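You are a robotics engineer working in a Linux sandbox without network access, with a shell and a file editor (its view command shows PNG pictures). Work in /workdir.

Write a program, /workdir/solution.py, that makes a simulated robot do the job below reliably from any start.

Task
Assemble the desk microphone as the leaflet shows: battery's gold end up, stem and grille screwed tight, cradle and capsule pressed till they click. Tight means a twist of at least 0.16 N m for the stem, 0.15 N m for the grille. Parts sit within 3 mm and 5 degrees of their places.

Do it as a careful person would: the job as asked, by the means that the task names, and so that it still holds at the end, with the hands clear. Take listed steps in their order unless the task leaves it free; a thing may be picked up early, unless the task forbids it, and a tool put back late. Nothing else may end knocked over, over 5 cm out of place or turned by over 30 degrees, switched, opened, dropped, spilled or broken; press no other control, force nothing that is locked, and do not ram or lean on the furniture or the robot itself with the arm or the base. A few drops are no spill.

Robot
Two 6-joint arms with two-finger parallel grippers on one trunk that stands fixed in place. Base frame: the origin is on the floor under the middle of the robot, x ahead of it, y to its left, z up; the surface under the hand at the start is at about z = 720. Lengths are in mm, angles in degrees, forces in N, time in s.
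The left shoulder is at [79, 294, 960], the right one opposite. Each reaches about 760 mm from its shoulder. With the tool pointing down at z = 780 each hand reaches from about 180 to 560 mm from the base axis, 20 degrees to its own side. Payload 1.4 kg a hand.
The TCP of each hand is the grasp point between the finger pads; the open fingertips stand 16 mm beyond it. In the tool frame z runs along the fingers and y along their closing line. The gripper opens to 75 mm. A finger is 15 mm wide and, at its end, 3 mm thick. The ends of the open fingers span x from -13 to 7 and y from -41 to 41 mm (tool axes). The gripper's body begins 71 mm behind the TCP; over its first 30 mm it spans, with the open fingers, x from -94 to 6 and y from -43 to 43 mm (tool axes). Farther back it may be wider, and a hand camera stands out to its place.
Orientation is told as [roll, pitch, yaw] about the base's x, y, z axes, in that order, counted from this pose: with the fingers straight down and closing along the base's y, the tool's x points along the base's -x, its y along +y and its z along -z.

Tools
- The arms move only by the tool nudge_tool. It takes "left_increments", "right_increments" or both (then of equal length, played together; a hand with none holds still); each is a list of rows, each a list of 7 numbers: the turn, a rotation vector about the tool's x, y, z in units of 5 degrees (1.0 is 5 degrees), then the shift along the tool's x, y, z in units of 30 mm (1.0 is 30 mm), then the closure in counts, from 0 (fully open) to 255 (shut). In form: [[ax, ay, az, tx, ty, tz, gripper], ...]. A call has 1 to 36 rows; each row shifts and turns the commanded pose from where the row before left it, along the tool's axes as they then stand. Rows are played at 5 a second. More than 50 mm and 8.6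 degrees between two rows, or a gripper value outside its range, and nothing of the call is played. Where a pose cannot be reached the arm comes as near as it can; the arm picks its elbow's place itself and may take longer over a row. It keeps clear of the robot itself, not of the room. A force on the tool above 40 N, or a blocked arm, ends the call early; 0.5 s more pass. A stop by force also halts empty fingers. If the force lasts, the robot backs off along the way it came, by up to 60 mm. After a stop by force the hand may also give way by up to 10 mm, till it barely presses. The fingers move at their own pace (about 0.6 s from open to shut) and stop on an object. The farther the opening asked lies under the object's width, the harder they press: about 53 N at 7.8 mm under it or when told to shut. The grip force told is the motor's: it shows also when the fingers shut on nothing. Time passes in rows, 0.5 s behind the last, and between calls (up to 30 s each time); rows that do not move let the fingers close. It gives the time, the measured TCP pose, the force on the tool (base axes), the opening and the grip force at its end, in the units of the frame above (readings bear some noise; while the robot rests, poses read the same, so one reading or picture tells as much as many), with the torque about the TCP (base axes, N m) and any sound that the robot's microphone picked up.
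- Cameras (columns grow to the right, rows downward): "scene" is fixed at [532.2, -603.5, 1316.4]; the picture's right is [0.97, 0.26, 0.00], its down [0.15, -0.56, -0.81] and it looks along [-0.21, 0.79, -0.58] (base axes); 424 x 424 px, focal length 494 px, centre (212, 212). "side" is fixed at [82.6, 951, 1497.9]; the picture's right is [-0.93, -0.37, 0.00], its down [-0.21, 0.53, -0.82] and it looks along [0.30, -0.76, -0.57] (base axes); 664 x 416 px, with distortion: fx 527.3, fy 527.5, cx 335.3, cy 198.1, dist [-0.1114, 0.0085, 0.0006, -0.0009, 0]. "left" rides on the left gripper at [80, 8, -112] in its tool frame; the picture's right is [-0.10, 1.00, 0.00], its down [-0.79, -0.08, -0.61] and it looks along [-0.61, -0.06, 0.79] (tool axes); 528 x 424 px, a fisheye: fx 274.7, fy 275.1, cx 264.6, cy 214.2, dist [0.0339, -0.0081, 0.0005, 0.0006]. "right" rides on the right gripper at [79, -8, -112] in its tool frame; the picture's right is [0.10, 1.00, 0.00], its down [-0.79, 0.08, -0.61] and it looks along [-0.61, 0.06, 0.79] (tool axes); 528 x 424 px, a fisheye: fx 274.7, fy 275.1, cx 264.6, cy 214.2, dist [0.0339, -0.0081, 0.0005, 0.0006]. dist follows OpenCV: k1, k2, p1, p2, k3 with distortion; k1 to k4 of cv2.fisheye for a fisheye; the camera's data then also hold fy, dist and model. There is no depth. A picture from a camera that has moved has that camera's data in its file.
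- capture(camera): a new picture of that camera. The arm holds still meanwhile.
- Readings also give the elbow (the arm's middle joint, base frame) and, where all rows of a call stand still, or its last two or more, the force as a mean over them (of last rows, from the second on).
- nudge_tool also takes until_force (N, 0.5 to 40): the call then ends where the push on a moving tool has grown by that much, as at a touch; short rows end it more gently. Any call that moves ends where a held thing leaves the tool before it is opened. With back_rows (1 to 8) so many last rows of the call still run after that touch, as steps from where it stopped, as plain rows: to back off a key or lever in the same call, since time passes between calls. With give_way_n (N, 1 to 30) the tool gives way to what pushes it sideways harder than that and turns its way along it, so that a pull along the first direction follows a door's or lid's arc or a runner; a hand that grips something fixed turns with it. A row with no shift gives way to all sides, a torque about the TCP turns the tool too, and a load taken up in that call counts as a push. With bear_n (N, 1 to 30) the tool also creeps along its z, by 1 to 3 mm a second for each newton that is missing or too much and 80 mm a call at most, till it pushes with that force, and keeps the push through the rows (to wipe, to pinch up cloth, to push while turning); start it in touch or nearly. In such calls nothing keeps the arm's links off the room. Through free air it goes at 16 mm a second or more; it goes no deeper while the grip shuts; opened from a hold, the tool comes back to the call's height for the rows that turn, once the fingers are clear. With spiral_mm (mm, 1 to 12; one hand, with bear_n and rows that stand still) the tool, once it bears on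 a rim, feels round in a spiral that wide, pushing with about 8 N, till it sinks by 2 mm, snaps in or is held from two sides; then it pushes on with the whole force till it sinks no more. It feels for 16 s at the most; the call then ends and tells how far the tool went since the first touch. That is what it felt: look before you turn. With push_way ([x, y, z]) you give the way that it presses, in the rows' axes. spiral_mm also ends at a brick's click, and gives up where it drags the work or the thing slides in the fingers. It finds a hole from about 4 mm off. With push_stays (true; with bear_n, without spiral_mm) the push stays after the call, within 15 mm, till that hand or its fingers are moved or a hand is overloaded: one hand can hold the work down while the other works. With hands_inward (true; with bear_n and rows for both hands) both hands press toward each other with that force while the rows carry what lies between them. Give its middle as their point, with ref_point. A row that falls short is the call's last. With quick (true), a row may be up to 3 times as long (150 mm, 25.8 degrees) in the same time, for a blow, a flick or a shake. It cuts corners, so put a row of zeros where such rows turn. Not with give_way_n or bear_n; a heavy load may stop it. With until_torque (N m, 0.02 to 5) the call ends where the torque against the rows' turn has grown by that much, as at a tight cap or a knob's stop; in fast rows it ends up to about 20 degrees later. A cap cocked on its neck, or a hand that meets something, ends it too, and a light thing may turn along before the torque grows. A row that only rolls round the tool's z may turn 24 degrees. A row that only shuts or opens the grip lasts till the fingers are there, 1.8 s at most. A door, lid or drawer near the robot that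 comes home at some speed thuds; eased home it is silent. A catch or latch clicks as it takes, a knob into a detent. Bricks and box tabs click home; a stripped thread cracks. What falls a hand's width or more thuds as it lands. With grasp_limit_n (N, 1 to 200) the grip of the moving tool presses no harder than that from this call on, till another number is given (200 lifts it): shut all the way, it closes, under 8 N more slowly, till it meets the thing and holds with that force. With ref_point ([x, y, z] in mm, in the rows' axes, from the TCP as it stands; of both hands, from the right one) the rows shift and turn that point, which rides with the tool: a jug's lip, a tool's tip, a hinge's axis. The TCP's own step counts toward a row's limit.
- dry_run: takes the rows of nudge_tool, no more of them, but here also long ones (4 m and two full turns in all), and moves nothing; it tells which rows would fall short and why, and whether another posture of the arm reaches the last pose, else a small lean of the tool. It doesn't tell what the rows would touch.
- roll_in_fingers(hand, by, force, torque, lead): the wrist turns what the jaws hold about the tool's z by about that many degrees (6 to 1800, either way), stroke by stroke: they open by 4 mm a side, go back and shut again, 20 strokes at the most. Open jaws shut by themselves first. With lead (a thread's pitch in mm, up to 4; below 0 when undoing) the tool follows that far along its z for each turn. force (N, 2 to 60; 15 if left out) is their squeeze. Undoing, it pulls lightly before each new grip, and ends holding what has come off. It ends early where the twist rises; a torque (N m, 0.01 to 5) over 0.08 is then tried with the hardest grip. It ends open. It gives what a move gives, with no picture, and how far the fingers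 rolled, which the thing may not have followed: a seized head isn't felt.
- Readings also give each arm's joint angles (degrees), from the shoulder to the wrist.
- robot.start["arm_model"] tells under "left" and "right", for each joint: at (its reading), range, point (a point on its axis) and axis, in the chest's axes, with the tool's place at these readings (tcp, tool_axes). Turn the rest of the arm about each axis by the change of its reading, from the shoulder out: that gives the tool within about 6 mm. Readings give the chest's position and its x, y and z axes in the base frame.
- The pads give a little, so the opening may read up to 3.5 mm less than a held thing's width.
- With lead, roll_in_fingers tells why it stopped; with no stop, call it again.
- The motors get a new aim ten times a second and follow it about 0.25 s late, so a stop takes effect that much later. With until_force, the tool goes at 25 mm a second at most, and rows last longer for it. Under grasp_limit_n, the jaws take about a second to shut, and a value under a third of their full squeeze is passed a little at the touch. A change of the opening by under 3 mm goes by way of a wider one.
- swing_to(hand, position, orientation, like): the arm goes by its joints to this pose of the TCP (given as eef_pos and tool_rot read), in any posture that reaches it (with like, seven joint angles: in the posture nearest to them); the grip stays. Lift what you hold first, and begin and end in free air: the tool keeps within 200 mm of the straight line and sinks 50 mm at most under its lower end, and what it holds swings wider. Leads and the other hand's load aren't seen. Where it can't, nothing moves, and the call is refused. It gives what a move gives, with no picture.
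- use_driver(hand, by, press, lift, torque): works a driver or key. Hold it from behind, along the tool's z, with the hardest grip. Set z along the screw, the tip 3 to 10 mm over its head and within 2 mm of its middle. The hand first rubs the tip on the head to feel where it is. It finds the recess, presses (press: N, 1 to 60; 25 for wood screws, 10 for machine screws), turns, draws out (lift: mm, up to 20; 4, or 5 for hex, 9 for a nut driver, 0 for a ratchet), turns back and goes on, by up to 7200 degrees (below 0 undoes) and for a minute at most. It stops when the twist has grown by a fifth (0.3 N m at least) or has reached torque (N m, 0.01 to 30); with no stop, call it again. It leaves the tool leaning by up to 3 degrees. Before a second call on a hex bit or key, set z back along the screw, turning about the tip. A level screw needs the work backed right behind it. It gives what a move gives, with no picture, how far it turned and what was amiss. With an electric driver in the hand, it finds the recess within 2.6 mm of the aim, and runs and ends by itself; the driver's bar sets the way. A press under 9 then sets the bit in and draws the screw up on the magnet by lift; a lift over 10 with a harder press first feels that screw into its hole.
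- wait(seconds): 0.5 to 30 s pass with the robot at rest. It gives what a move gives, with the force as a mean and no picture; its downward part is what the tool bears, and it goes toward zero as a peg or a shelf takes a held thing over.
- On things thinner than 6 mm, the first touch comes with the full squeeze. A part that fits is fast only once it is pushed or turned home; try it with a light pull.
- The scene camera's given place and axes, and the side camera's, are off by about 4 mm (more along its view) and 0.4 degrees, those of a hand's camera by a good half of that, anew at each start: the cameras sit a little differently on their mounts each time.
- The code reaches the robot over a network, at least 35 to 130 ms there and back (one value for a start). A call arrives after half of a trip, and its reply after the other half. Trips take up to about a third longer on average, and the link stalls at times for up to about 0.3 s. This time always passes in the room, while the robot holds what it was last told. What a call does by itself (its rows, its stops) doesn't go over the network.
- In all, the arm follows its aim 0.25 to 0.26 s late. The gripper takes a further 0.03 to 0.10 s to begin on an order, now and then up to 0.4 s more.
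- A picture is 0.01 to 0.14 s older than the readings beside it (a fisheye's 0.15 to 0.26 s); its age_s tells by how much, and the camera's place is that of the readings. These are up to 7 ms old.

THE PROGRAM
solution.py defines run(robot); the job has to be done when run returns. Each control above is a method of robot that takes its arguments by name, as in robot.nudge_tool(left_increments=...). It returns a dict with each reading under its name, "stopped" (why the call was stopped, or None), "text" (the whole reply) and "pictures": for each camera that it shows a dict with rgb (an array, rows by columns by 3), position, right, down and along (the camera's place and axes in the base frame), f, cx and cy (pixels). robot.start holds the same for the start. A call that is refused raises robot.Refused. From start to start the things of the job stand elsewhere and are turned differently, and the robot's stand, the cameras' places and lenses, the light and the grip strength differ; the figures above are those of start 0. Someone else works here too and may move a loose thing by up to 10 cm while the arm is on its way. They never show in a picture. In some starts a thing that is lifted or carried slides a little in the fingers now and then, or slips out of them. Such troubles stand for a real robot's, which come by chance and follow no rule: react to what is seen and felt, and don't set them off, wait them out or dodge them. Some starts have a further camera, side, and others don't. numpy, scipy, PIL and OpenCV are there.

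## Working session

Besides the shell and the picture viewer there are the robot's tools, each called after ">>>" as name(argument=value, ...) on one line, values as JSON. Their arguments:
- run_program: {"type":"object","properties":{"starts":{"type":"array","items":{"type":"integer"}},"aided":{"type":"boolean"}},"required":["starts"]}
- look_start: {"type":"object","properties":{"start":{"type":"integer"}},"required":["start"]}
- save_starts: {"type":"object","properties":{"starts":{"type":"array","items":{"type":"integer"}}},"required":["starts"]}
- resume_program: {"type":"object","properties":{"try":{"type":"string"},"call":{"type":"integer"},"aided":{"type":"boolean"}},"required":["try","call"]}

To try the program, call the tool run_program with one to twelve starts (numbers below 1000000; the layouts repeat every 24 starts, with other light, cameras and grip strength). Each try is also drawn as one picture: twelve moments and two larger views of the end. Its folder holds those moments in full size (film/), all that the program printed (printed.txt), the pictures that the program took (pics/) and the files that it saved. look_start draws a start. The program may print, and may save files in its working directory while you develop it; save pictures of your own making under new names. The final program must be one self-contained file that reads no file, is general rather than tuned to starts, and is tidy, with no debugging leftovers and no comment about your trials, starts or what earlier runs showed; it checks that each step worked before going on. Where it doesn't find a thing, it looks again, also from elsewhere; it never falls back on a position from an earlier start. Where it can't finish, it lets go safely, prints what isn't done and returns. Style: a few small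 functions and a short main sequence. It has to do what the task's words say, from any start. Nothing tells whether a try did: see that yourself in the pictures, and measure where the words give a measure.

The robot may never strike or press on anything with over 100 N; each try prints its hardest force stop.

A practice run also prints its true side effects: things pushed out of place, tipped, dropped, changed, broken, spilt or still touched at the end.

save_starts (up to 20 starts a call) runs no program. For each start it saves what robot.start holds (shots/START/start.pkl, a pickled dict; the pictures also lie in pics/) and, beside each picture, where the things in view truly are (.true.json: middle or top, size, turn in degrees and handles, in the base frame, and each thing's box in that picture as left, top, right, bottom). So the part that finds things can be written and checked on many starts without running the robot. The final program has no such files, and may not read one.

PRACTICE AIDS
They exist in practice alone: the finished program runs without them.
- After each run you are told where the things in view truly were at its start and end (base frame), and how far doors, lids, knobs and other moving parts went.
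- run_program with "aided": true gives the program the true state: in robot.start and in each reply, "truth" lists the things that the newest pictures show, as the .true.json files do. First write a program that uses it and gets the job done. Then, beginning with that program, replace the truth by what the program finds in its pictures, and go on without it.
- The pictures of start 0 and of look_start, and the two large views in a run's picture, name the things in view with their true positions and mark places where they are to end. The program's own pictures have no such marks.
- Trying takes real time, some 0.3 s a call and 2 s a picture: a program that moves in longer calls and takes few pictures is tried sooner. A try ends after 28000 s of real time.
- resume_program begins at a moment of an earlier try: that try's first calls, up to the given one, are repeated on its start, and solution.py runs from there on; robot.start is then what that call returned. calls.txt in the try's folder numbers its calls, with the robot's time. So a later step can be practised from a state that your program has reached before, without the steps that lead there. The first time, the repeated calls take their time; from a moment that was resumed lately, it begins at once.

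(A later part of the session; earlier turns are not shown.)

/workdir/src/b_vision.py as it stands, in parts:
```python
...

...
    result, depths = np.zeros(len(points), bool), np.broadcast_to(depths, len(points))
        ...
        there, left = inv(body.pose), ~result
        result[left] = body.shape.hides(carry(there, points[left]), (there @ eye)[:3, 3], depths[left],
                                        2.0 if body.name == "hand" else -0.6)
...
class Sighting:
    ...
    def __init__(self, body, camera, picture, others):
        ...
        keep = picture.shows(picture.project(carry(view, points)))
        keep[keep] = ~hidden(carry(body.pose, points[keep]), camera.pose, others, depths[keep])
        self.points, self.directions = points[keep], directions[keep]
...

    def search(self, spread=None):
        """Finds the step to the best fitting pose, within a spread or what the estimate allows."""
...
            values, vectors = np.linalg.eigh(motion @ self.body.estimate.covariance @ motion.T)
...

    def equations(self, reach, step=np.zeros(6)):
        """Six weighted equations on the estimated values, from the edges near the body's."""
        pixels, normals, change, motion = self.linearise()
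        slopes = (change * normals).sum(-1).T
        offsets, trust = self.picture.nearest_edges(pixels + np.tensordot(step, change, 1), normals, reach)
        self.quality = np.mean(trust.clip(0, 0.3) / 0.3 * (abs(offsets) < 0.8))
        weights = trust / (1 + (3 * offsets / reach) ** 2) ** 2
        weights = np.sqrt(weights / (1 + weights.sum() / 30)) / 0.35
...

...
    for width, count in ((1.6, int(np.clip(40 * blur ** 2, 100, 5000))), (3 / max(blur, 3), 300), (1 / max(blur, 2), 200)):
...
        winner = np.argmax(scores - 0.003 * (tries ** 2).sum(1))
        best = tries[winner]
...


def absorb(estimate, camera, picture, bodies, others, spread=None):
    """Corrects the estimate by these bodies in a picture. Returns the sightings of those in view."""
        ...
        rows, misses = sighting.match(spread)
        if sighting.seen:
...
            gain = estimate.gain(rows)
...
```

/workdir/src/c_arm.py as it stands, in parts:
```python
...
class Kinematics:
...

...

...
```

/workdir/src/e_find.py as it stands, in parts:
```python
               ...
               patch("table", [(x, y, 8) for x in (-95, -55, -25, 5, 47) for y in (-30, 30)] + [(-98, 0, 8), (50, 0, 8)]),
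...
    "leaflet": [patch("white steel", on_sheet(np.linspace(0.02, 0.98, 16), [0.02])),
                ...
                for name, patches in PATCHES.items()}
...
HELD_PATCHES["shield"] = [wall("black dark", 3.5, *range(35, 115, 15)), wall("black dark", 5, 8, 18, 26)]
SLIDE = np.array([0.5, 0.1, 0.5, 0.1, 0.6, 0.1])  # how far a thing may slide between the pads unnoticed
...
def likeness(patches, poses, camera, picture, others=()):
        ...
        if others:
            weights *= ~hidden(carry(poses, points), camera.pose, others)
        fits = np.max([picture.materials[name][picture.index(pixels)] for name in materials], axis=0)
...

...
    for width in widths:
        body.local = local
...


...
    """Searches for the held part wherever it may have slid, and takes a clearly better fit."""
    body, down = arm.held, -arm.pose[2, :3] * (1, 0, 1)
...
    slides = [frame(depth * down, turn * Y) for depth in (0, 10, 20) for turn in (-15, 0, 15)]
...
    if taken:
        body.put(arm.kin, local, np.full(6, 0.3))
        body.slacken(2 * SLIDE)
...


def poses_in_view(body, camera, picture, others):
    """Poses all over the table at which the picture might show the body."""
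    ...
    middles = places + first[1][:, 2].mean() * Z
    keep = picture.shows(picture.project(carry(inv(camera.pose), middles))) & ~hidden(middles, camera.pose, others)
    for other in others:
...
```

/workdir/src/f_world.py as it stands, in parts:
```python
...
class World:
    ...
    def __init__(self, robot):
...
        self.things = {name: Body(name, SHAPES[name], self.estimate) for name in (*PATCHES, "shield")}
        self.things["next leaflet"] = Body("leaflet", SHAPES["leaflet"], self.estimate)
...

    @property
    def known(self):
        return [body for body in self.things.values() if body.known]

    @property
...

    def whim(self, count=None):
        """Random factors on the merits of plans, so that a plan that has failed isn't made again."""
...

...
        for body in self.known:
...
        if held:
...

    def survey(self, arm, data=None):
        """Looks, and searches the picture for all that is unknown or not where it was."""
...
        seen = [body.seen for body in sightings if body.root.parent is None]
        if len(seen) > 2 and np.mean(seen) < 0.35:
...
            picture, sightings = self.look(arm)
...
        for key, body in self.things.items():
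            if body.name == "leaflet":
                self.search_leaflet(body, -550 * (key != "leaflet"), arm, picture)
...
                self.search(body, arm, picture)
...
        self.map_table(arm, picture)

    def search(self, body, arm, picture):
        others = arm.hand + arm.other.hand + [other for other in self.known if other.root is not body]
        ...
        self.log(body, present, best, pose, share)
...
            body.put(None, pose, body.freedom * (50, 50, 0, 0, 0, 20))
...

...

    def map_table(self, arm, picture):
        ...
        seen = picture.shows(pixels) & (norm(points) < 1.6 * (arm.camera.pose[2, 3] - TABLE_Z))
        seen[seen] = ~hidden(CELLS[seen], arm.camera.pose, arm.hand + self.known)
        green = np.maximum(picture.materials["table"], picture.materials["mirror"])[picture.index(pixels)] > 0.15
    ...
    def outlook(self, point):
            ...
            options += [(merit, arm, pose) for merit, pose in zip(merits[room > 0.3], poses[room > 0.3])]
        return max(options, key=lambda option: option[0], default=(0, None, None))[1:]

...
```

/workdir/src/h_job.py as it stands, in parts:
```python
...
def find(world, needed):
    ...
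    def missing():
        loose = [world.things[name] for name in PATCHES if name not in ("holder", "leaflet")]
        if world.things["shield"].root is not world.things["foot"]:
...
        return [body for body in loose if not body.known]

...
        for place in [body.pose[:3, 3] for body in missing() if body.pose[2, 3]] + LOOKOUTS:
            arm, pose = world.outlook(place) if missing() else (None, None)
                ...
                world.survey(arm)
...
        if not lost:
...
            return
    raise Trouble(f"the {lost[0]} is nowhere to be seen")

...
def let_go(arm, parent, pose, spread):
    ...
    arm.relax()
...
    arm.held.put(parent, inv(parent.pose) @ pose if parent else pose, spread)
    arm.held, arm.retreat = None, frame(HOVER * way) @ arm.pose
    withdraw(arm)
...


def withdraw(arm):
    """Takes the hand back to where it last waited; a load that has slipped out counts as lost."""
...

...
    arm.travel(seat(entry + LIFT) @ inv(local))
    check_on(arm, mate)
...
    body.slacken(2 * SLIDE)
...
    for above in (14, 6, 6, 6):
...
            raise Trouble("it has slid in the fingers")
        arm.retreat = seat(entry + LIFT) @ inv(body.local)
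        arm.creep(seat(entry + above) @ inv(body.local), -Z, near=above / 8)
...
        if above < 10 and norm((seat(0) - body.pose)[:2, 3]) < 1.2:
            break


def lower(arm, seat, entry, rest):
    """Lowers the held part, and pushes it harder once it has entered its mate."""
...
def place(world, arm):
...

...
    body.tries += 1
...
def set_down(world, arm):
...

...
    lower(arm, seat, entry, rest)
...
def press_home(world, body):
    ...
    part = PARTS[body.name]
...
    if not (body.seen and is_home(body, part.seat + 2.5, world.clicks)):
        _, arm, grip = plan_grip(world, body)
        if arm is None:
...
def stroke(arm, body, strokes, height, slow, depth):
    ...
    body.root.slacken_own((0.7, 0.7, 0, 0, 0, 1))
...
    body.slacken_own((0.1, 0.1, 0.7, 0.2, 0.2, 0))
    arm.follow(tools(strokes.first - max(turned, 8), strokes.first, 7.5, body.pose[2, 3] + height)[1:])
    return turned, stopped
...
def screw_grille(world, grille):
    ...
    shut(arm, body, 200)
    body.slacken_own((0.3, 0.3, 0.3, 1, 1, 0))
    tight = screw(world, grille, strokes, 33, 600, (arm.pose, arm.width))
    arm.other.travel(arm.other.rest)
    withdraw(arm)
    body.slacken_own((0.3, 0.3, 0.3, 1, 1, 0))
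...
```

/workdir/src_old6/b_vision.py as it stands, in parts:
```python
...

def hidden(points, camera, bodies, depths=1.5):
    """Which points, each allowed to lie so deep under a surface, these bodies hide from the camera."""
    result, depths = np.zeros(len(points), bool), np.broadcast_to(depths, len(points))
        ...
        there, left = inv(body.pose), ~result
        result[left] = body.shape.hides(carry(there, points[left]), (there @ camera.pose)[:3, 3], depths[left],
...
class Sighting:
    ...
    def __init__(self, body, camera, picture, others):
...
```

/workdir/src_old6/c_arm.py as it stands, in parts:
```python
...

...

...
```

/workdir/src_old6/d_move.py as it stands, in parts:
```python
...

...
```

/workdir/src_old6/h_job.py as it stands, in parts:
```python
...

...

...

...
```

```bash
cd /workdir && rm -rf src_old6 && cp -r src src_old6 && cat > /tmp/e1.py <<'EOF'
import sys; sys.path.insert(0,'/workdir/tools')
from ed import sub
# ---- vision
sub('''def hidden(points, camera, bodies, depths=1.5):
    """Which points, each allowed to lie so deep under a surface, these bodies hide from the camera."""''',
'''def hidden(points, eye, bodies, depths=1.5):
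    """Which points, each allowed to lie so deep under a surface, these bodies hide from an eye's pose."""''')
sub('''(there @ camera.pose)[:3, 3], depths[left],''','''(there @ eye)[:3, 3], depths[left],''')
sub('''~hidden(carry(body.pose, points[keep]), camera, others, depths[keep])''','''~hidden(carry(body.pose, points[keep]), camera.pose, others, depths[keep])''')
sub('''~hidden(carry(poses, points), camera, others)''','''~hidden(carry(poses, points), camera.pose, others)''')
sub('''~hidden(middles, camera, others)''','''~hidden(middles, camera.pose, others)''')
sub('''~hidden(CELLS[seen], arm.camera, arm.hand''','''~hidden(CELLS[seen], arm.camera.pose, arm.hand''')
sub('''    def search(self, spread=None):
        """Finds the step to the best fitting pose, within a spread or what the estimate allows."""
        pixels, normals, change, motion = self.linearise()
        values, vectors = np.linalg.eigh(motion @ self.body.estimate.covariance @ motion.T)
        root = vectors * np.sqrt(values.clip(0)) if spread is None else spread
        change = np.tensordot(root.T, change, 1)
        blur = np.sqrt((change ** 2).sum((0, 2)).mean())
        best = np.zeros(6)
        for width, count in ((1.6, int(np.clip(40 * blur ** 2, 100, 5000))), (3 / max(blur, 3), 300), (1 / max(blur, 2), 200)):
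            tries = best + np.vstack([np.zeros(6), RANDOM.normal(0, width, (count, 6))])
            scores = self.picture.edge_score(pixels + np.tensordot(tries, change, 1), normals).mean(1)
            winner = np.argmax(scores - 0.003 * (tries ** 2).sum(1))
            best = tries[winner]
        self.step, self.score, self.blur = root @ best, scores[winner], blur
''','''    def search(self, spread=None):
        """Finds the step to the best fitting pose, within a spread or what the estimate allows."""
        if spread is None:
            motion = self.linearise()[3]
            values, vectors = np.linalg.eigh(motion @ self.body.estimate.covariance @ motion.T)
            spread = vectors * np.sqrt(values.clip(0))
        self.step, self.score, self.blur = best_step([self], spread)
''')
sub('''def absorb(estimate, camera,''','''def best_step(sightings, spread):
    """The step of a body, within a spread, that fits its edges best in all these sightings; the sum
    of their scores; and how many pixels wide the search was."""
    views, best, blur = [], np.zeros(6), 0
    for sighting in sightings:
        pixels, normals, change, _ = sighting.linearise()
        change = np.tensordot(spread.T, change, 1)
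        views.append((sighting.picture, pixels, normals, change))
        blur = max(blur, np.sqrt((change ** 2).sum((0, 2)).mean()))
    for width, count in ((1.6, int(np.clip(40 * blur ** 2, 100, 5000))), (3 / max(blur, 3), 300), (1 / max(blur, 2), 200)):
        tries, scores = best + np.vstack([np.zeros(6), RANDOM.normal(0, width, (count, 6))]), np.zeros(count + 1)
        for picture, pixels, normals, change in views:
            scores += picture.edge_score(pixels + np.tensordot(tries, change, 1), normals).mean(1)
        winner = np.argmax(scores - 0.003 * (tries ** 2).sum(1))
        best = tries[winner]
    return spread @ best, scores[winner], blur


def absorb(estimate, camera,''')
sub('''        body.seen = body in sightings and sightings[body].seen
''','')
sub('''        body.seen = sighting.seen
        if sighting.seen:''','''        if sighting.seen:
            body.seen = True''')
# ---- finding
sub('''patch("dark black", np.vstack([ring(2, 21, count=4), ring(3, 16.2, (-66, 0), 4)]))],''',
    '''patch("dark black", [(0, 0, z) for z in range(25, 170, 20)] + [(-18, 0, 150), (18, 0, 150)])],''')
sub('''HELD_PATCHES["shield"] =''','''HELD_PATCHES["battery"] = [wall("green", 6.9, 5, 15, 25), wall("gold", 6.9, 37, 44)]
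HELD_PATCHES["shield"] =''')
s=open('/workdir/src/e_find.py').read()
a,b=s.index('def slid_fit'),s.index('def poses_in_view')
s=s[:a]+'''def slid_fit(arm, views, local, widths):
    """The best pose of the held part near one between the pads, and how well it fits (0 to 2 a view)."""
    body, kept, others = arm.held, arm.held.local, arm.world.in_sight
    for width in widths:
        body.local = local
        sightings = [Sighting(body, *view, others) for view in views]
        sightings = [sighting for sighting in sightings if len(sighting.points) >= 14]
        step, score, _ = best_step(sightings, adjoint(inv(local)) * (width, 0.3, width, 0.3, 1.3 * width, 0.3))
        local = local @ frame(*np.split(step, 2))
    body.local, others = kept, [other for other in others if other is not body]
    colours = sum(likeness(HELD_PATCHES[body.name], arm.pose @ local, *view, others) for view in views)
    return score + 0.3 * (len(views) - len(sightings)) + colours, local


def follow_slide(arm, views):
    """Searches for the held part wherever it may have slid, and takes a clearly better fit."""
    body, down = arm.held, -arm.pose[2, :3] * (1, 0, 1)
    present = slid_fit(arm, views, body.local, [0.7])[0]
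    slides = [frame(depth * down, turn * Y) for depth in (0, 10, 20) for turn in (-15, 0, 15)]
    best, local = max((slid_fit(arm, views, slide @ body.local, (3.5, 1)) for slide in slides), key=lambda fit: fit[0])
    taken = best > present + (0.3 if len(views) == 1 else 0.18)
    arm.world.log_slide(arm, present, best, local, taken)
    if taken:
        body.put(arm.kin, local, np.full(6, 0.3))
        body.slacken(2 * SLIDE)
    body.slacken(SLIDE * len(views))


'''+s[b:]
open('/workdir/src/e_find.py','w').write(s)
# ---- world
sub('''    def whim(self''','''    @property
    def in_sight(self):
        return self.arms[0].hand + self.arms[1].hand + self.known

    def whim(self''')
s=open('/workdir/src/f_world.py').read()
a,b=s.index('    def look('),s.index('    def search(')
s=s[:a]+'''    def look(self, *arms, data=None):
        """Corrects the estimate by a picture from each of these arms; paper is too soft for that.
        Returns the first picture and the sightings in it."""
        views, held = [(arm.camera, Picture(data or self.capture(arm))) for arm in arms], arms[0].held
        rigid = [body for body in self.known if body.name != "leaflet" and body is not held]
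        for body in self.known:
            body.seen = False
        sightings = [absorb(self.estimate, *view, arm.hand[:2] + rigid, self.in_sight) for arm, view in zip(arms, views)]
        if held:
            follow_slide(arms[0], views)
            for view, found in zip(views, sightings):
                found.update(absorb(self.estimate, *view, [held], self.in_sight))
        self.log_views(views, sightings)
        return views[0][1], sightings[0]

    def survey(self, arm, data=None):
        """Looks, and searches the picture for all that is unknown or not where it was."""
        picture, sightings = self.look(arm, data=data)
        seen = [body.seen for body in sightings if body.root.parent is None]
        if len(seen) > 2 and np.mean(seen) < 0.35:
            arm.kin.doubt()
            picture, sightings = self.look(arm)
        holder, shield = self.things["holder"], self.things["shield"]
        for key, body in self.things.items():
            if body.name == "leaflet":
                self.search_leaflet(body, -550 * (key != "leaflet"), arm, picture)
            elif body.parent is None and body.name in PATCHES and (body is not holder or shield.parent in (None, holder)):
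                self.search(body, arm, picture)
        if holder.known and (not shield.known or shield.parent is holder and shield in sightings and not shield.seen):
            shield.put(holder, frame(4 * Z), (0.5, 0.5, 0.3, 4, 4, 3))
            absorb(self.estimate, arm.camera, picture, [shield], self.in_sight)
        self.map_table(arm, picture)

'''+s[b:]
open('/workdir/src/f_world.py','w').write(s)
sub('''            if body.name == "holder" and not self.things["shield"].known:
                self.things["shield"].put(body, frame(4 * Z), (0.5, 0.5, 0.3, 2.5, 2.5, 3))
''','')
sub('''        if best > needed + 0.1 * (share < 0.5):''','''        if best > needed + (0.1 * (share < 0.5) if body.known else -self.lenience):''')
sub('''        self.robot, self.estimate, self.clicks, self.failures = robot, Filter(), 0, 0
''','''        self.robot, self.estimate = robot, Filter()
        self.clicks = self.failures = self.lenience = 0
''')
sub('''    log_slide = log
''','''    log_slide = log_views = log
''')
sub('''        return max(options, key=lambda option: option[0], default=(0, None, None))[1:]
''','''        return max(options, key=lambda option: option[0], default=(0, None, None))[1:]

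    def side_view(self, arm, point, lowest):
        """A pose from which the other arm sees this one's load and a point under it, across this
        one's line of sight and out of its way down; else its pose of rest."""
        headings, pitches, distances = np.mgrid[-150:151:15, 10:71:15, 110:271:40].reshape(3, -1)
        poses = stance(point, headings, pitches) @ frame(30 * X - np.outer(distances, Z))
        room = np.minimum(*(arm.other.room(poses, 75, beside=(pose, arm.width + 12)) for pose in (arm.pose, lowest)))
        eyes = (poses @ arm.other.camera.local)[:, :3, 3]
        others = arm.hand + [body for body in self.known if body.shape.distance(carry(inv(body.pose), point[None])) > 0]
        others.remove(arm.held)
        targets = np.vstack([middle + ring(10, 0, count=4) for middle in (point, arm.held.pose[:3, 3])])
        shown = np.mean([~hidden(eyes, frame(target), others) for target in targets], axis=0)
        sight, sights = arm.camera.pose[:3, 3] - point, eyes - point
        across = norm(np.cross(sights, sight)) / norm(sight) / norm(sights)
        merits = room.clip(0, 0.8) * shown ** 2 * across / norm(sights) * (room > 0.5) * self.whim(len(room))
        return poses[merits.argmax()] if merits.max() > 0 else arm.other.rest
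''')
# ---- moving
sub('''        self.aim, self.closure = self.kin.read, 0           # what the motors were last told
''','''        self.aim, self.closure = self.kin.read, 0           # what the motors were last told
        self.sag = np.eye(4)                                # from the reading to the aim, in free air
''')
sub('''            self.aim = self.kin.read if reply["stopped"] else aims[:first + 36][-1]
''','''            anew = reply["stopped"] or "now the measured" in reply["text"]
            self.aim = self.kin.read if anew else aims[:first + 36][-1]
''')
sub('''        self.play(self.aims_for(poses), *pace)
        if (apart(self.aim, self.kin.read) > (14, 5)).any():
            self.aim = self.kin.read
            raise Trouble(f"the {self.side} arm has fallen short")
''','''        droop = self.shift_to(self.sag @ self.kin.read, self.kin.read)[2]
        self.play(raised(self.aims_for(poses), np.clip(droop, 0, 15) * bool(self.held)), *pace)
        if (apart(self.aim, self.kin.read) > (28, 8)).any():
            self.relax()
            raise Trouble(f"the {self.side} arm has fallen short")
        self.sag = self.aim @ inv(self.kin.read)
''')
sub('''            miss, lag = self.shift_to(goal, self.pose), self.shift_to(self.aim, self.kin.read)
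            left, resistance = miss @ way, min(-self.force @ way, lag @ way)
            mendings -= left < near
            there = left < near and (norm(miss - left * way) < near or mendings < 0)
            if there or resistance > push or lag @ way > 5 + 2.5 * push or done():
                break
''','''            miss, lag = self.shift_to(goal, self.pose), self.shift_to(self.aim, self.sag @ self.kin.read)
            left, resistance = miss @ way, min(-self.force @ way, lag @ way)
            mendings, aside = mendings - (left < near), norm(miss - left * way)
            there = left < near and (aside < near or mendings < 0)
            if there or resistance > (push if aside < 6 else 6) or lag @ way > 5 + 2.5 * push or done():
                break
''')
sub('''target, drift = self.aims_for(goal), 0.8''','''target, drift = self.sag @ self.aims_for(goal), 0.8''')
sub('''                    return self.follow(way)
        raise Trouble(f"the {self.side} arm has no clear way")
''','''                    return self.follow(way)
        if goal is self.rest or apart(self.pose, self.rest)[0] < 30:
            raise Trouble(f"the {self.side} arm has no clear way")
        self.travel(self.rest)
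        self.travel(goal)
''')
sub('''        self.play([self.aim], **options)
''','''        self.play([self.aim], **options)
        if 0 < width < self.width - 8:
            self.set_grip(75)
            raise Trouble("something is between the fingers")
''')
# ---- job
sub('''        if world.things["shield"].root is not world.things["foot"]:
            loose += [world.things["holder"], world.things["leaflet"]]
        return [body for body in loose if not body.known]

    for sweep in range(2):
''','''        if world.things["shield"].root is not world.things["foot"]:
            loose += [world.things[name] for name in ("holder", "shield", "leaflet")]
        return [body for body in loose if not body.known]

    for world.lenience in (0, 0.08, 0.16):
''')
sub('''        lost = [body.name for body in (needed, needed.root, world.things["foot"]) if not body.known]
        if not lost:
            return
''','''        lost = [body.name for body in (needed, needed.root, world.things["foot"], world.things["shield"]) if not body.known]
        if not lost:
            world.lenience = 0
            return
''')
sub('''    way = ways_out(arm, arm.held, arm.pose[None], arm.grip.width)[1][0]
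''','''    way = ways_out(arm, arm.held, arm.pose[None], arm.grip.width, (arm.other.pose, 75))[1][0]
''')
sub('''    withdraw(arm)
    arm.world.look(arm)


def withdraw''','''    withdraw(arm)
    arm.world.look(arm, arm.other)


def withdraw''')
s=open('/workdir/src/h_job.py').read()
a,b=s.index('def align('),s.index('def lower(')
s=s[:a]+'''def align(arm, mate, seat, entry, rest):
    """Carries the held part to right over the height where it meets a mate, while the other arm
    watches from the side; seat(height) is the part's pose there."""
    body, local, watcher = arm.held, arm.held.local, arm.other
    watcher.travel(watcher.rest)
    arm.travel(seat(entry + LIFT) @ inv(local))
    check_on(arm, mate)
    watcher.set_grip(75)
    watcher.travel(arm.world.side_view(arm, seat(entry + 5)[:3, 3], seat(rest) @ inv(body.local)))
    watcher.kin.doubt(3)
    body.slacken(2 * SLIDE)
    arm.world.look(arm, watcher)
    for above in (14, 6, 6, 6):
        if (apart(inv(local), inv(body.local)) > (12, 5)).any():
            raise Trouble("it has slid in the fingers")
        arm.retreat = seat(entry + LIFT) @ inv(body.local)
        arm.creep(seat(entry + above) @ inv(body.local), -Z, near=above / 8)
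        arm.world.look(arm, watcher)
        if above < 10 and norm((seat(0) - body.pose)[:2, 3]) < 1.2:
            break


'''+s[b:]
open('/workdir/src/h_job.py','w').write(s)
sub('''    align(arm, mate, seat, part.entry)''','''    align(arm, mate, seat, part.entry, part.rest)''')
sub('''    align(arm, holder or body, seat, entry)''','''    align(arm, holder or body, seat, entry, rest)''')
sub('''    def doubt(self):
        self.estimate.loosen(self.index[self.PLAY], 6 * self.PLAY_SPREAD, 1)''','''    def doubt(self, times):
        self.estimate.loosen(self.index[self.PLAY], times * self.PLAY_SPREAD, 1)''')
sub('''arm.kin.doubt()''','''arm.kin.doubt(6)''')
sub('''    if not (body.seen and is_home(body, part.seat + 2.5, world.clicks)):
        _, arm, grip''','''    if height_of(body) < part.seat - 4:
        body.put(body.parent, body.local @ frame((part.seat - height_of(body)) * Z), (0.5, 0.5, 1, 0.5, 0.5, 0))
    if not (body.seen and is_home(body, part.seat + 2.5, world.clicks)):
        _, arm, grip''')
sub('''    body.slacken_own((0.1, 0.1, 0.7, 0.2, 0.2, 0))
''','''    body.nudge(-np.clip(height_of(body) - PARTS[body.name].seat, 0, THREAD * max(turned, 0) / 360) * np.eye(6)[2])
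    body.slacken_own((0.1, 0.1, 0.7, 0.2, 0.2, 0))
''')
sub('''SPARE = 12 ''','''THREAD = 1.2                                  # how far a turn screws a part down
SPARE = 12 ''')
sub('''    withdraw(arm)
    return tight
''','''    withdraw(arm)
    body.slacken_own((0.1, 0.1, 1.5, 0.2, 0.2, 0))
    world.look(arm)
    return tight
''')
sub('''    body.slacken_own((0.3, 0.3, 0.3, 1, 1, 0))
    world.look(arm)
    if not tight''','''    body.slacken_own((0.3, 0.3, 0.3, 1, 1, 0))
    world.look(arm)
    arm.travel(arm.rest)
    if not tight''')
EOF
tools/py /tmp/e1.py && sh tools/build.sh && tools/py - <<'EOF'
s=open('/workdir/tools/dv.py').read()
s=s.replace('''def looked(r,w,arm,data=None):
    pic,S=r;N[0]+=1;show(pic,S).save('o%03d.jpg'%N[0],quality=88)
    n=CUR[0];b=w.things[n];s=S.get(b)''','''V=[None];CAP=[]
def looked(r,w,arm,*more,data=None):
    pic,S=r;N[0]+=1;show(pic,S).save('o%03d.jpg'%N[0],quality=88)
    n=CUR[0];b=w.things[n];s=S.get(b);side=''
    if more:
        S2=V[0][1][1];show(V[0][0][1][1],S2).save('o%03ds.jpg'%N[0],quality=88);s2=S2.get(b)
        side=' side %s%s'%('%.2f/%.2f%s'%(s2.score,s2.quality,'' if s2.seen else '!') if s2 else '-',''.join(' no-'+k.name[:4] for k,g in S2.items() if not g.seen and k.root.name=='foot' and k is not b))''')
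s=s.replace('''+(SL[0] if arm.held else ''),''','''+(SL[0] if arm.held else '')+side,''')
s=s.replace('''    def cap2(r,w,a): cap1(r,w,a);snap('L%03d.pkl'%(N[0]+1),(w,a.side,r,w.robot.truth))''','''    def cap2(r,w,a):
        cap1(r,w,a);second=CAP and CAP[0]==N[0];CAP[:]=[N[0]]
        snap('L%03d%s.pkl'%(N[0]+1,'s'*bool(second)),(w,a.side,r,w.robot.truth))
    World.log_views=lambda w,v,s:V.__setitem__(0,(v,s))
    wrap(World,'side_view',after=lambda r,w,a,p,l:P(w,'view',hd(r),'d%.0f'%norm((r@a.other.camera.local)[:3,3]-p),'REST'*(r is a.other.rest)))''')
s=s.replace("def log_slide(w,arm,present,best,local):","def log_slide(w,arm,present,best,local,taken):").replace("' TAKEN'*bool(best>present+.12)","' TAKEN'*bool(taken)")
s=s.replace("    w.failures=0\n    return w","    w.failures=w.lenience=0\n    for a in w.arms: a.sag=getattr(a,'sag',np.eye(4))\n    return w")
open('/workdir/tools/dv.py','w').write(s)
s=open('/workdir/tools/h.py').read()
s=s.replace('''w,side,data,T=_U(open('/workdir/runs/%s/L%03d.pkl'%(run,k),'rb')).load();return''','''w,side,data,T=_U(open('/workdir/runs/%s/L%03d%s.pkl'%(run,k,s),'rb')).load();w.lenience=0;return''').replace('def unsnap(run,k):',"def unsnap(run,k,s=''):")
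open('/workdir/tools/h.py','w').write(s)
EOF
grep -n "=====" runs/046_start79/log.txt; cat > solution.py <<'EOF'
import sys; sys.path.insert(0,'/workdir/tools')
import dv
def run(robot): dv.go_on(robot,'046_start79','shield')
EOF
```

```text
3:  0 ===== stem t=0 foot [377. -58.   0.  75.   0.]
48:173 ===== cradle t=294 foot [377. -59.   0.  75.   0.]
62:225 ===== body t=0 foot [377. -59.   0.  75.   0.]
77:277 ===== battery t=0 foot [377. -59.   0.  75.   0.]
97:344 ===== capsule t=0 foot [377. -59.   0.  75.   0.]
112:394 ===== sleeve t=0 foot [377. -59.   0.  75.   0.]
126:445 ===== grille t=0 foot [377. -59.   0.  75.   0.]
174:634 ===== shield t=0 foot [377. -59.   0.  75.   0.]
```

>>> resume_program(try="046_start79", call=634, aided=true)

```text
start 79: the program ran to its end; ended at 1450 s after 365 calls; force stops 0; side effects: none; picture: runs/048_start79/film.png
truly, at the start (base frame, mm): cast foot middle [377.0, -58.0, 735.0], turned 75.0 degrees; microphone body middle [317.0, -217.0, 755.0], turned 174.0 degrees; battery middle [513.0, -189.0, 745.0], turned -162.0 degrees; foam sleeve middle [506.0, -272.0, 736.0], turned -179.0 degrees; pop shield middle [450.0, 91.0, 812.0], turned -90.0 degrees; stem middle [317.0, 44.0, 744.0], turned -148.0 degrees; shock cradle middle [330.0, 150.0, 740.0], turned -120.0 degrees; capsule middle [514.0, -107.0, 736.0], turned -11.0 degrees; grille middle [442.0, -254.0, 743.0], turned -159.0 degrees; link plug middle [460.0, 265.0, 740.0], turned -90.0 degrees; camera bracket middle [350.0, 327.0, 725.0], turned -94.0 degrees; lock pin middle [464.0, 330.0, 727.0], turned -90.0 degrees; leaflet middle [619.0, -40.0, 867.0], turned -90.0 degrees; lock pin middle [464.0, 385.0, 727.0], turned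 -90.0 degrees; thumb nut middle [311.0, 460.0, 733.0], turned -90.0 degrees
truly, at the end (base frame, mm): cast foot middle [377.0, -59.0, 735.0], turned 75.0 degrees; microphone body middle [366.0, -56.0, 827.0], turned 42.0 degrees; battery middle [418.0, -182.0, 727.0], turned 50.0 degrees; foam sleeve middle [366.0, -57.0, 878.0], turned 103.0 degrees; pop shield middle [358.0, -105.0, 748.0], turned -178.0 degrees; stem middle [366.0, -56.0, 762.0], turned -48.0 degrees; shock cradle middle [366.0, -56.0, 795.0], turned 38.0 degrees; capsule middle [366.0, -56.0, 872.0], turned -102.0 degrees; grille middle [366.0, -56.0, 877.0], turned 130.0 degrees; thumb nut middle [311.0, 460.0, 733.0], turned -90.0 degrees; camera bracket middle [350.0, 327.0, 725.0], turned -94.0 degrees; lock pin middle [464.0, 385.0, 727.0], turned -90.0 degrees; lock pin middle [464.0, 330.0, 727.0], turned -90.0 degrees; link plug middle [460.0, 265.0, 740.0], turned -90.0 degrees; spacer plate middle [321.0, 700.0, 726.0], turned -87.0 degrees; gripper body middle [403.0, 700.0, 753.0], turned -92.0 degrees
```

```bash
cd /workdir && W=200 sh tools/lg.sh 048_start79 | grep -v search | head -40; ls runs/048_start79 | grep s.jpg | head
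```

```text
634 ===== shield t=954 foot [377 -59 0 75 0]
634 plan 0.73 left p-25 h90 z157 w8
640 look89 l settle 0.8/0.1 shie 0.68/0.68 true [450 91 4 -90 0] est [463.6 93.3 3.6]
645 look90 l shie 0.68/0.70 miss:crad true [450 91 4 -90 0] est [463.5 93.3 3.6]
649 reached l p-26 h91 [0.3 0.5 -0.2] [-0.1 0.5 -0.2] push 0.5
650 held w6.3
654 look91 l slide 1.18/1.20 [-3 0 14] shie 0.75/0.81 true [449 91 25 -90 1] est [462.1 92.7 24.3]
658 look92 l slide 1.21/1.20 [-3 -0 13] shie 0.63/0.74 true [2.1 4] z46 tilt1 yaw-105 | est [2.1 4.2] z45.8 tilt1
659 view p55 h90 d251 
665 look93 l slide 1.98/2.27 [-4 10 3] TAKEN side 0.45/0.32 no-foot no-crad shie 0.60/0.63 true [2.1 3] z46 tilt1 yaw-105 | est [1 0.7] z35.4 tilt2
670 look94 l slide 2.15/2.15 [-0 -0 1] side 0.44/0.38 no-foot no-crad shie 0.51/0.62 miss:hand true [0.1 2] z38 tilt3 yaw-105 | est [-0.5 -0.4] z27.2 tilt1
678 look95 l slide 2.25/2.33 [1 1 -4] side 0.56/0.51 no-foot no-crad no-stem shie 0.50/0.57 true [1.1 2] z33 tilt3 yaw-105 | est [0.3 -0.6] z22.9 tilt1
683 look96 l slide 2.20/2.29 [0 -1 0] side 0.49/0.35 no-foot no-crad no-stem shie 0.55/0.59 true [1.1 3] z32 tilt4 yaw-105 | est [-0 -0] z23.5 tilt1
692 press p-23 h75 23.2/-2 15.7/-0 14.9/1 12.2/1 8.5/1 8.0/5 7.9/4 7.7/5 7.6/7 off [-1 7.1] lag [-3.6 7.4 -21.3]
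692 press p-23 h75 off [-1 7.1] lag [-3.6 7.4 -21.3]
699 look97 l side 0.57/0.38 no-foot no-crad no-stem shie 0.34/0.29! true [-63.9 -34] z-5 tilt88 yaw-178 | est [-2.2 0.2] z6.9 tilt1
699 plan 0.95 right p12 h75 z158 w8
706 look98 r settle 0.9/0.1 shie 0.16/0.12! miss:stem true [-63.9 -34] z-5 tilt88 yaw-178 | est [-2.4 0.2] z7.1 tilt1
711 look99 r shie 0.18/0.06! miss:stem true [-63.9 -34] z-5 tilt88 yaw-178 | est [-2.4 0.2] z7.1 tilt1
713 look100 r shie 0.17/0.08! miss:stem true [-63.9 -34] z-5 tilt88 yaw-178 | est [-2.4 0.2] z7.1 tilt1
720 reached r p12 h75 [0.1 0.1 1.6] [-0.1 -0.2 0.2] push -0.1
shield: the fingers haven't got hold of the shield
729 look101 l - miss:stem 
729 plan 0.68 left p46 h-89 z156 w8
734 look102 l settle 0.6/0.1 shie 0.26/0.19! true [358 -105 -5 -178 88] est [464.2 93.1 4]
739 look103 l shie 0.22/0.15! true [358 -105 -5 -178 88] est [464.1 93 4]
741 look104 l shie 0.26/0.19! true [358 -105 -5 -178 88] est [464.1 93 4]
745 reached l p46 h-89 [0.1 0.3 0.7] [-0.2 -0.3 -0] push -0.7
shield: the fingers haven't got hold of the shield
752 look105 l - 
752 plan 0.68 left p46 h-89 z156 w8
757 look106 l shie 0.27/0.19! true [358 -105 -5 -178 88] est [464.1 93 4]
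762 look107 l shie 0.24/0.20! true [358 -105 -5 -178 88] est [464.1 93 4]
764 look108 l shie 0.27/0.24! true [358 -105 -5 -178 88] est [464.1 93 4]
769 reached l p46 h-89 [0.5 -0.3 0.8] [-0.2 -0.4 -0.1] push -0.9
shield: the fingers haven't got hold of the shield
777 look109 l - 
777 plan 0.71 left p-25 h91 z157 w8
783 look110 l shie 0.48/0.38 miss:crad true [358 -105 -5 -178 88] est [464.4 93.1 4]
788 look111 l shie 0.39/0.17! miss:crad,stem true [358 -105 -5 -178 88] est [464.4 93.1 4]
o093s.jpg
o094s.jpg
o095s.jpg
o096s.jpg
o097s.jpg
```

```bash
cd /workdir/runs/048_start79; ../../tools/py ../../tools/mont.py ../../view/m.png 2 0.85 o093s.jpg o093.jpg
```

```text
(no output)
```

View /workdir/view/m.png

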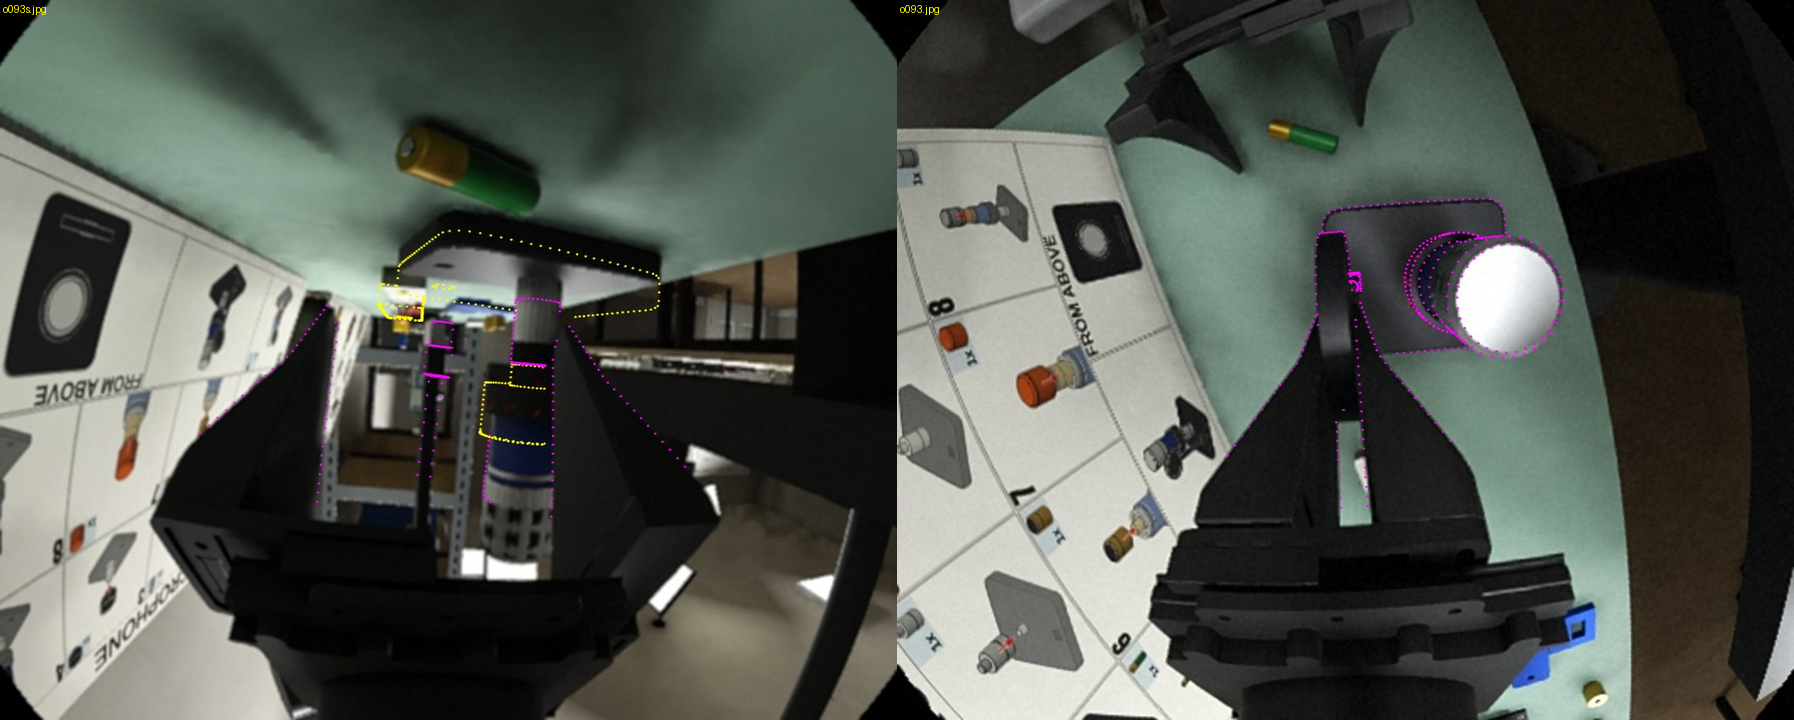

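```bash
cd /workdir && cat > tools/k1.py <<'EOF'
# true camera poses of logged looks, from the things' true places
from h import *
import glob
def truth_poses(w,T):
    P={}
    for n,b in w.things.items():
        if b.name in('leaflet','holder') or NAMES[n] not in T or not b.known or b.root.parent is not None: continue
        t=T[NAMES[n]]
        if t['tilt']>1: continue
        P[n]=frame([*t['centre'][:2],720 if b.parent is None else 724 if n=='shield' else t['foot_top_z'][0]],[0,0,t['yaw']])
    return P
def solve(w,arm,pic,T):
    P=truth_poses(w,T)
    ns=[n for n in P if w.things[n].seen]
    if len(ns)<2 or 'foot' not in ns and len(ns)<4: return
    A=np.array([w.things[n].pose[:3,3] for n in ns]);B=np.array([P[n][:3,3] for n in ns])
    if 'foot' in ns:
        A=np.vstack([A,carry(w.things['foot'].pose,100*np.eye(3)[:2])]);B=np.vstack([B,carry(P['foot'],100*np.eye(3)[:2])])
    a,b=A[:,:2]-A[:,:2].mean(0),B[:,:2]-B[:,:2].mean(0)
    R=spin(Z,np.degrees(np.arctan2((a[:,0]*b[:,1]-a[:,1]*b[:,0]).sum(),(a*b).sum())));R[:2,3]=B[:,:2].mean(0)-R[:2,:2]@A[:,:2].mean(0)
    pose=R@arm.camera.pose
    for sp in (1,.5):
        F=Filter();cam=Body('camera',None,F);cam.put(None,pose,np.array([4,4,4,1,1,1])*sp);bs=[]
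        for n,p in P.items():
            b=Body(n,SHAPES[n],F);b.put(None,p,[.35,.35,.2,.1,.1,.4] if n!='shield' else [.5,.5,.5,2,2,2]);bs.append(b)
        hs=[]
        for o in arm.hand+([arm.held] if arm.held else []):
            b=Body(o.name,o.shape,F);b.put(cam,inv(arm.camera.pose)@o.pose,np.zeros(6));hs.append(b)
        S=absorb(F,cam,pic,bs,bs+hs);pose=cam.pose
    return pose,F.covariance[:6,:6],sum(s.seen for s in S.values()),len(S)
if __name__=='__main__':
  for run in sorted(glob.glob('runs/%s_*'%sys.argv[2]))[int(sys.argv[1])::2]:
    run=run[5:];last={};out=[]
    for f in sorted(glob.glob('runs/%s/L*.pkl'%run)):
        k=os.path.basename(f)[1:-4]
        try: w,arm,data,T=unsnap(run,int(k[:3]),k[3:])
        except Exception: continue
        if arm.side in last and (apart(last[arm.side],arm.kin.read)<(25,5)).all(): continue
        held,arm.held=arm.held,None;prior=arm.camera.pose
        pic,S=w.look(arm,data=data);arm.held=held
        r=solve(w,arm,pic,T)
        if r:
            last[arm.side]=arm.kin.read
            out.append(dict(k=k,side=arm.side,read=arm.kin.read,q=arm.kin.joints,mount=arm.kin.mount,nominal=inv(arm.kin.read)@camera_pose(data),local=arm.camera.local,held=held and held.name,cam=r[0],cov=r[1],n=r[2:],prior=prior,post=arm.camera.pose,force=arm.force))
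    pickle.dump(out,open('view/cams_%s.pkl'%run,'wb'));print(run,len(out),flush=True)
EOF
time (tools/py tools/k1.py 0 046 & tools/py tools/k1.py 1 046; wait)
```

```text
046_start75 32
046_start74 42
046_start77 28
046_start76 39
046_start79 41
046_start78 48
046_start81 33
046_start80 58
046_start83 56
046_start85 30
046_start82 47
046_start84 64
real	2m27.003s
user	4m11.498s
sys	0m2.525s
```

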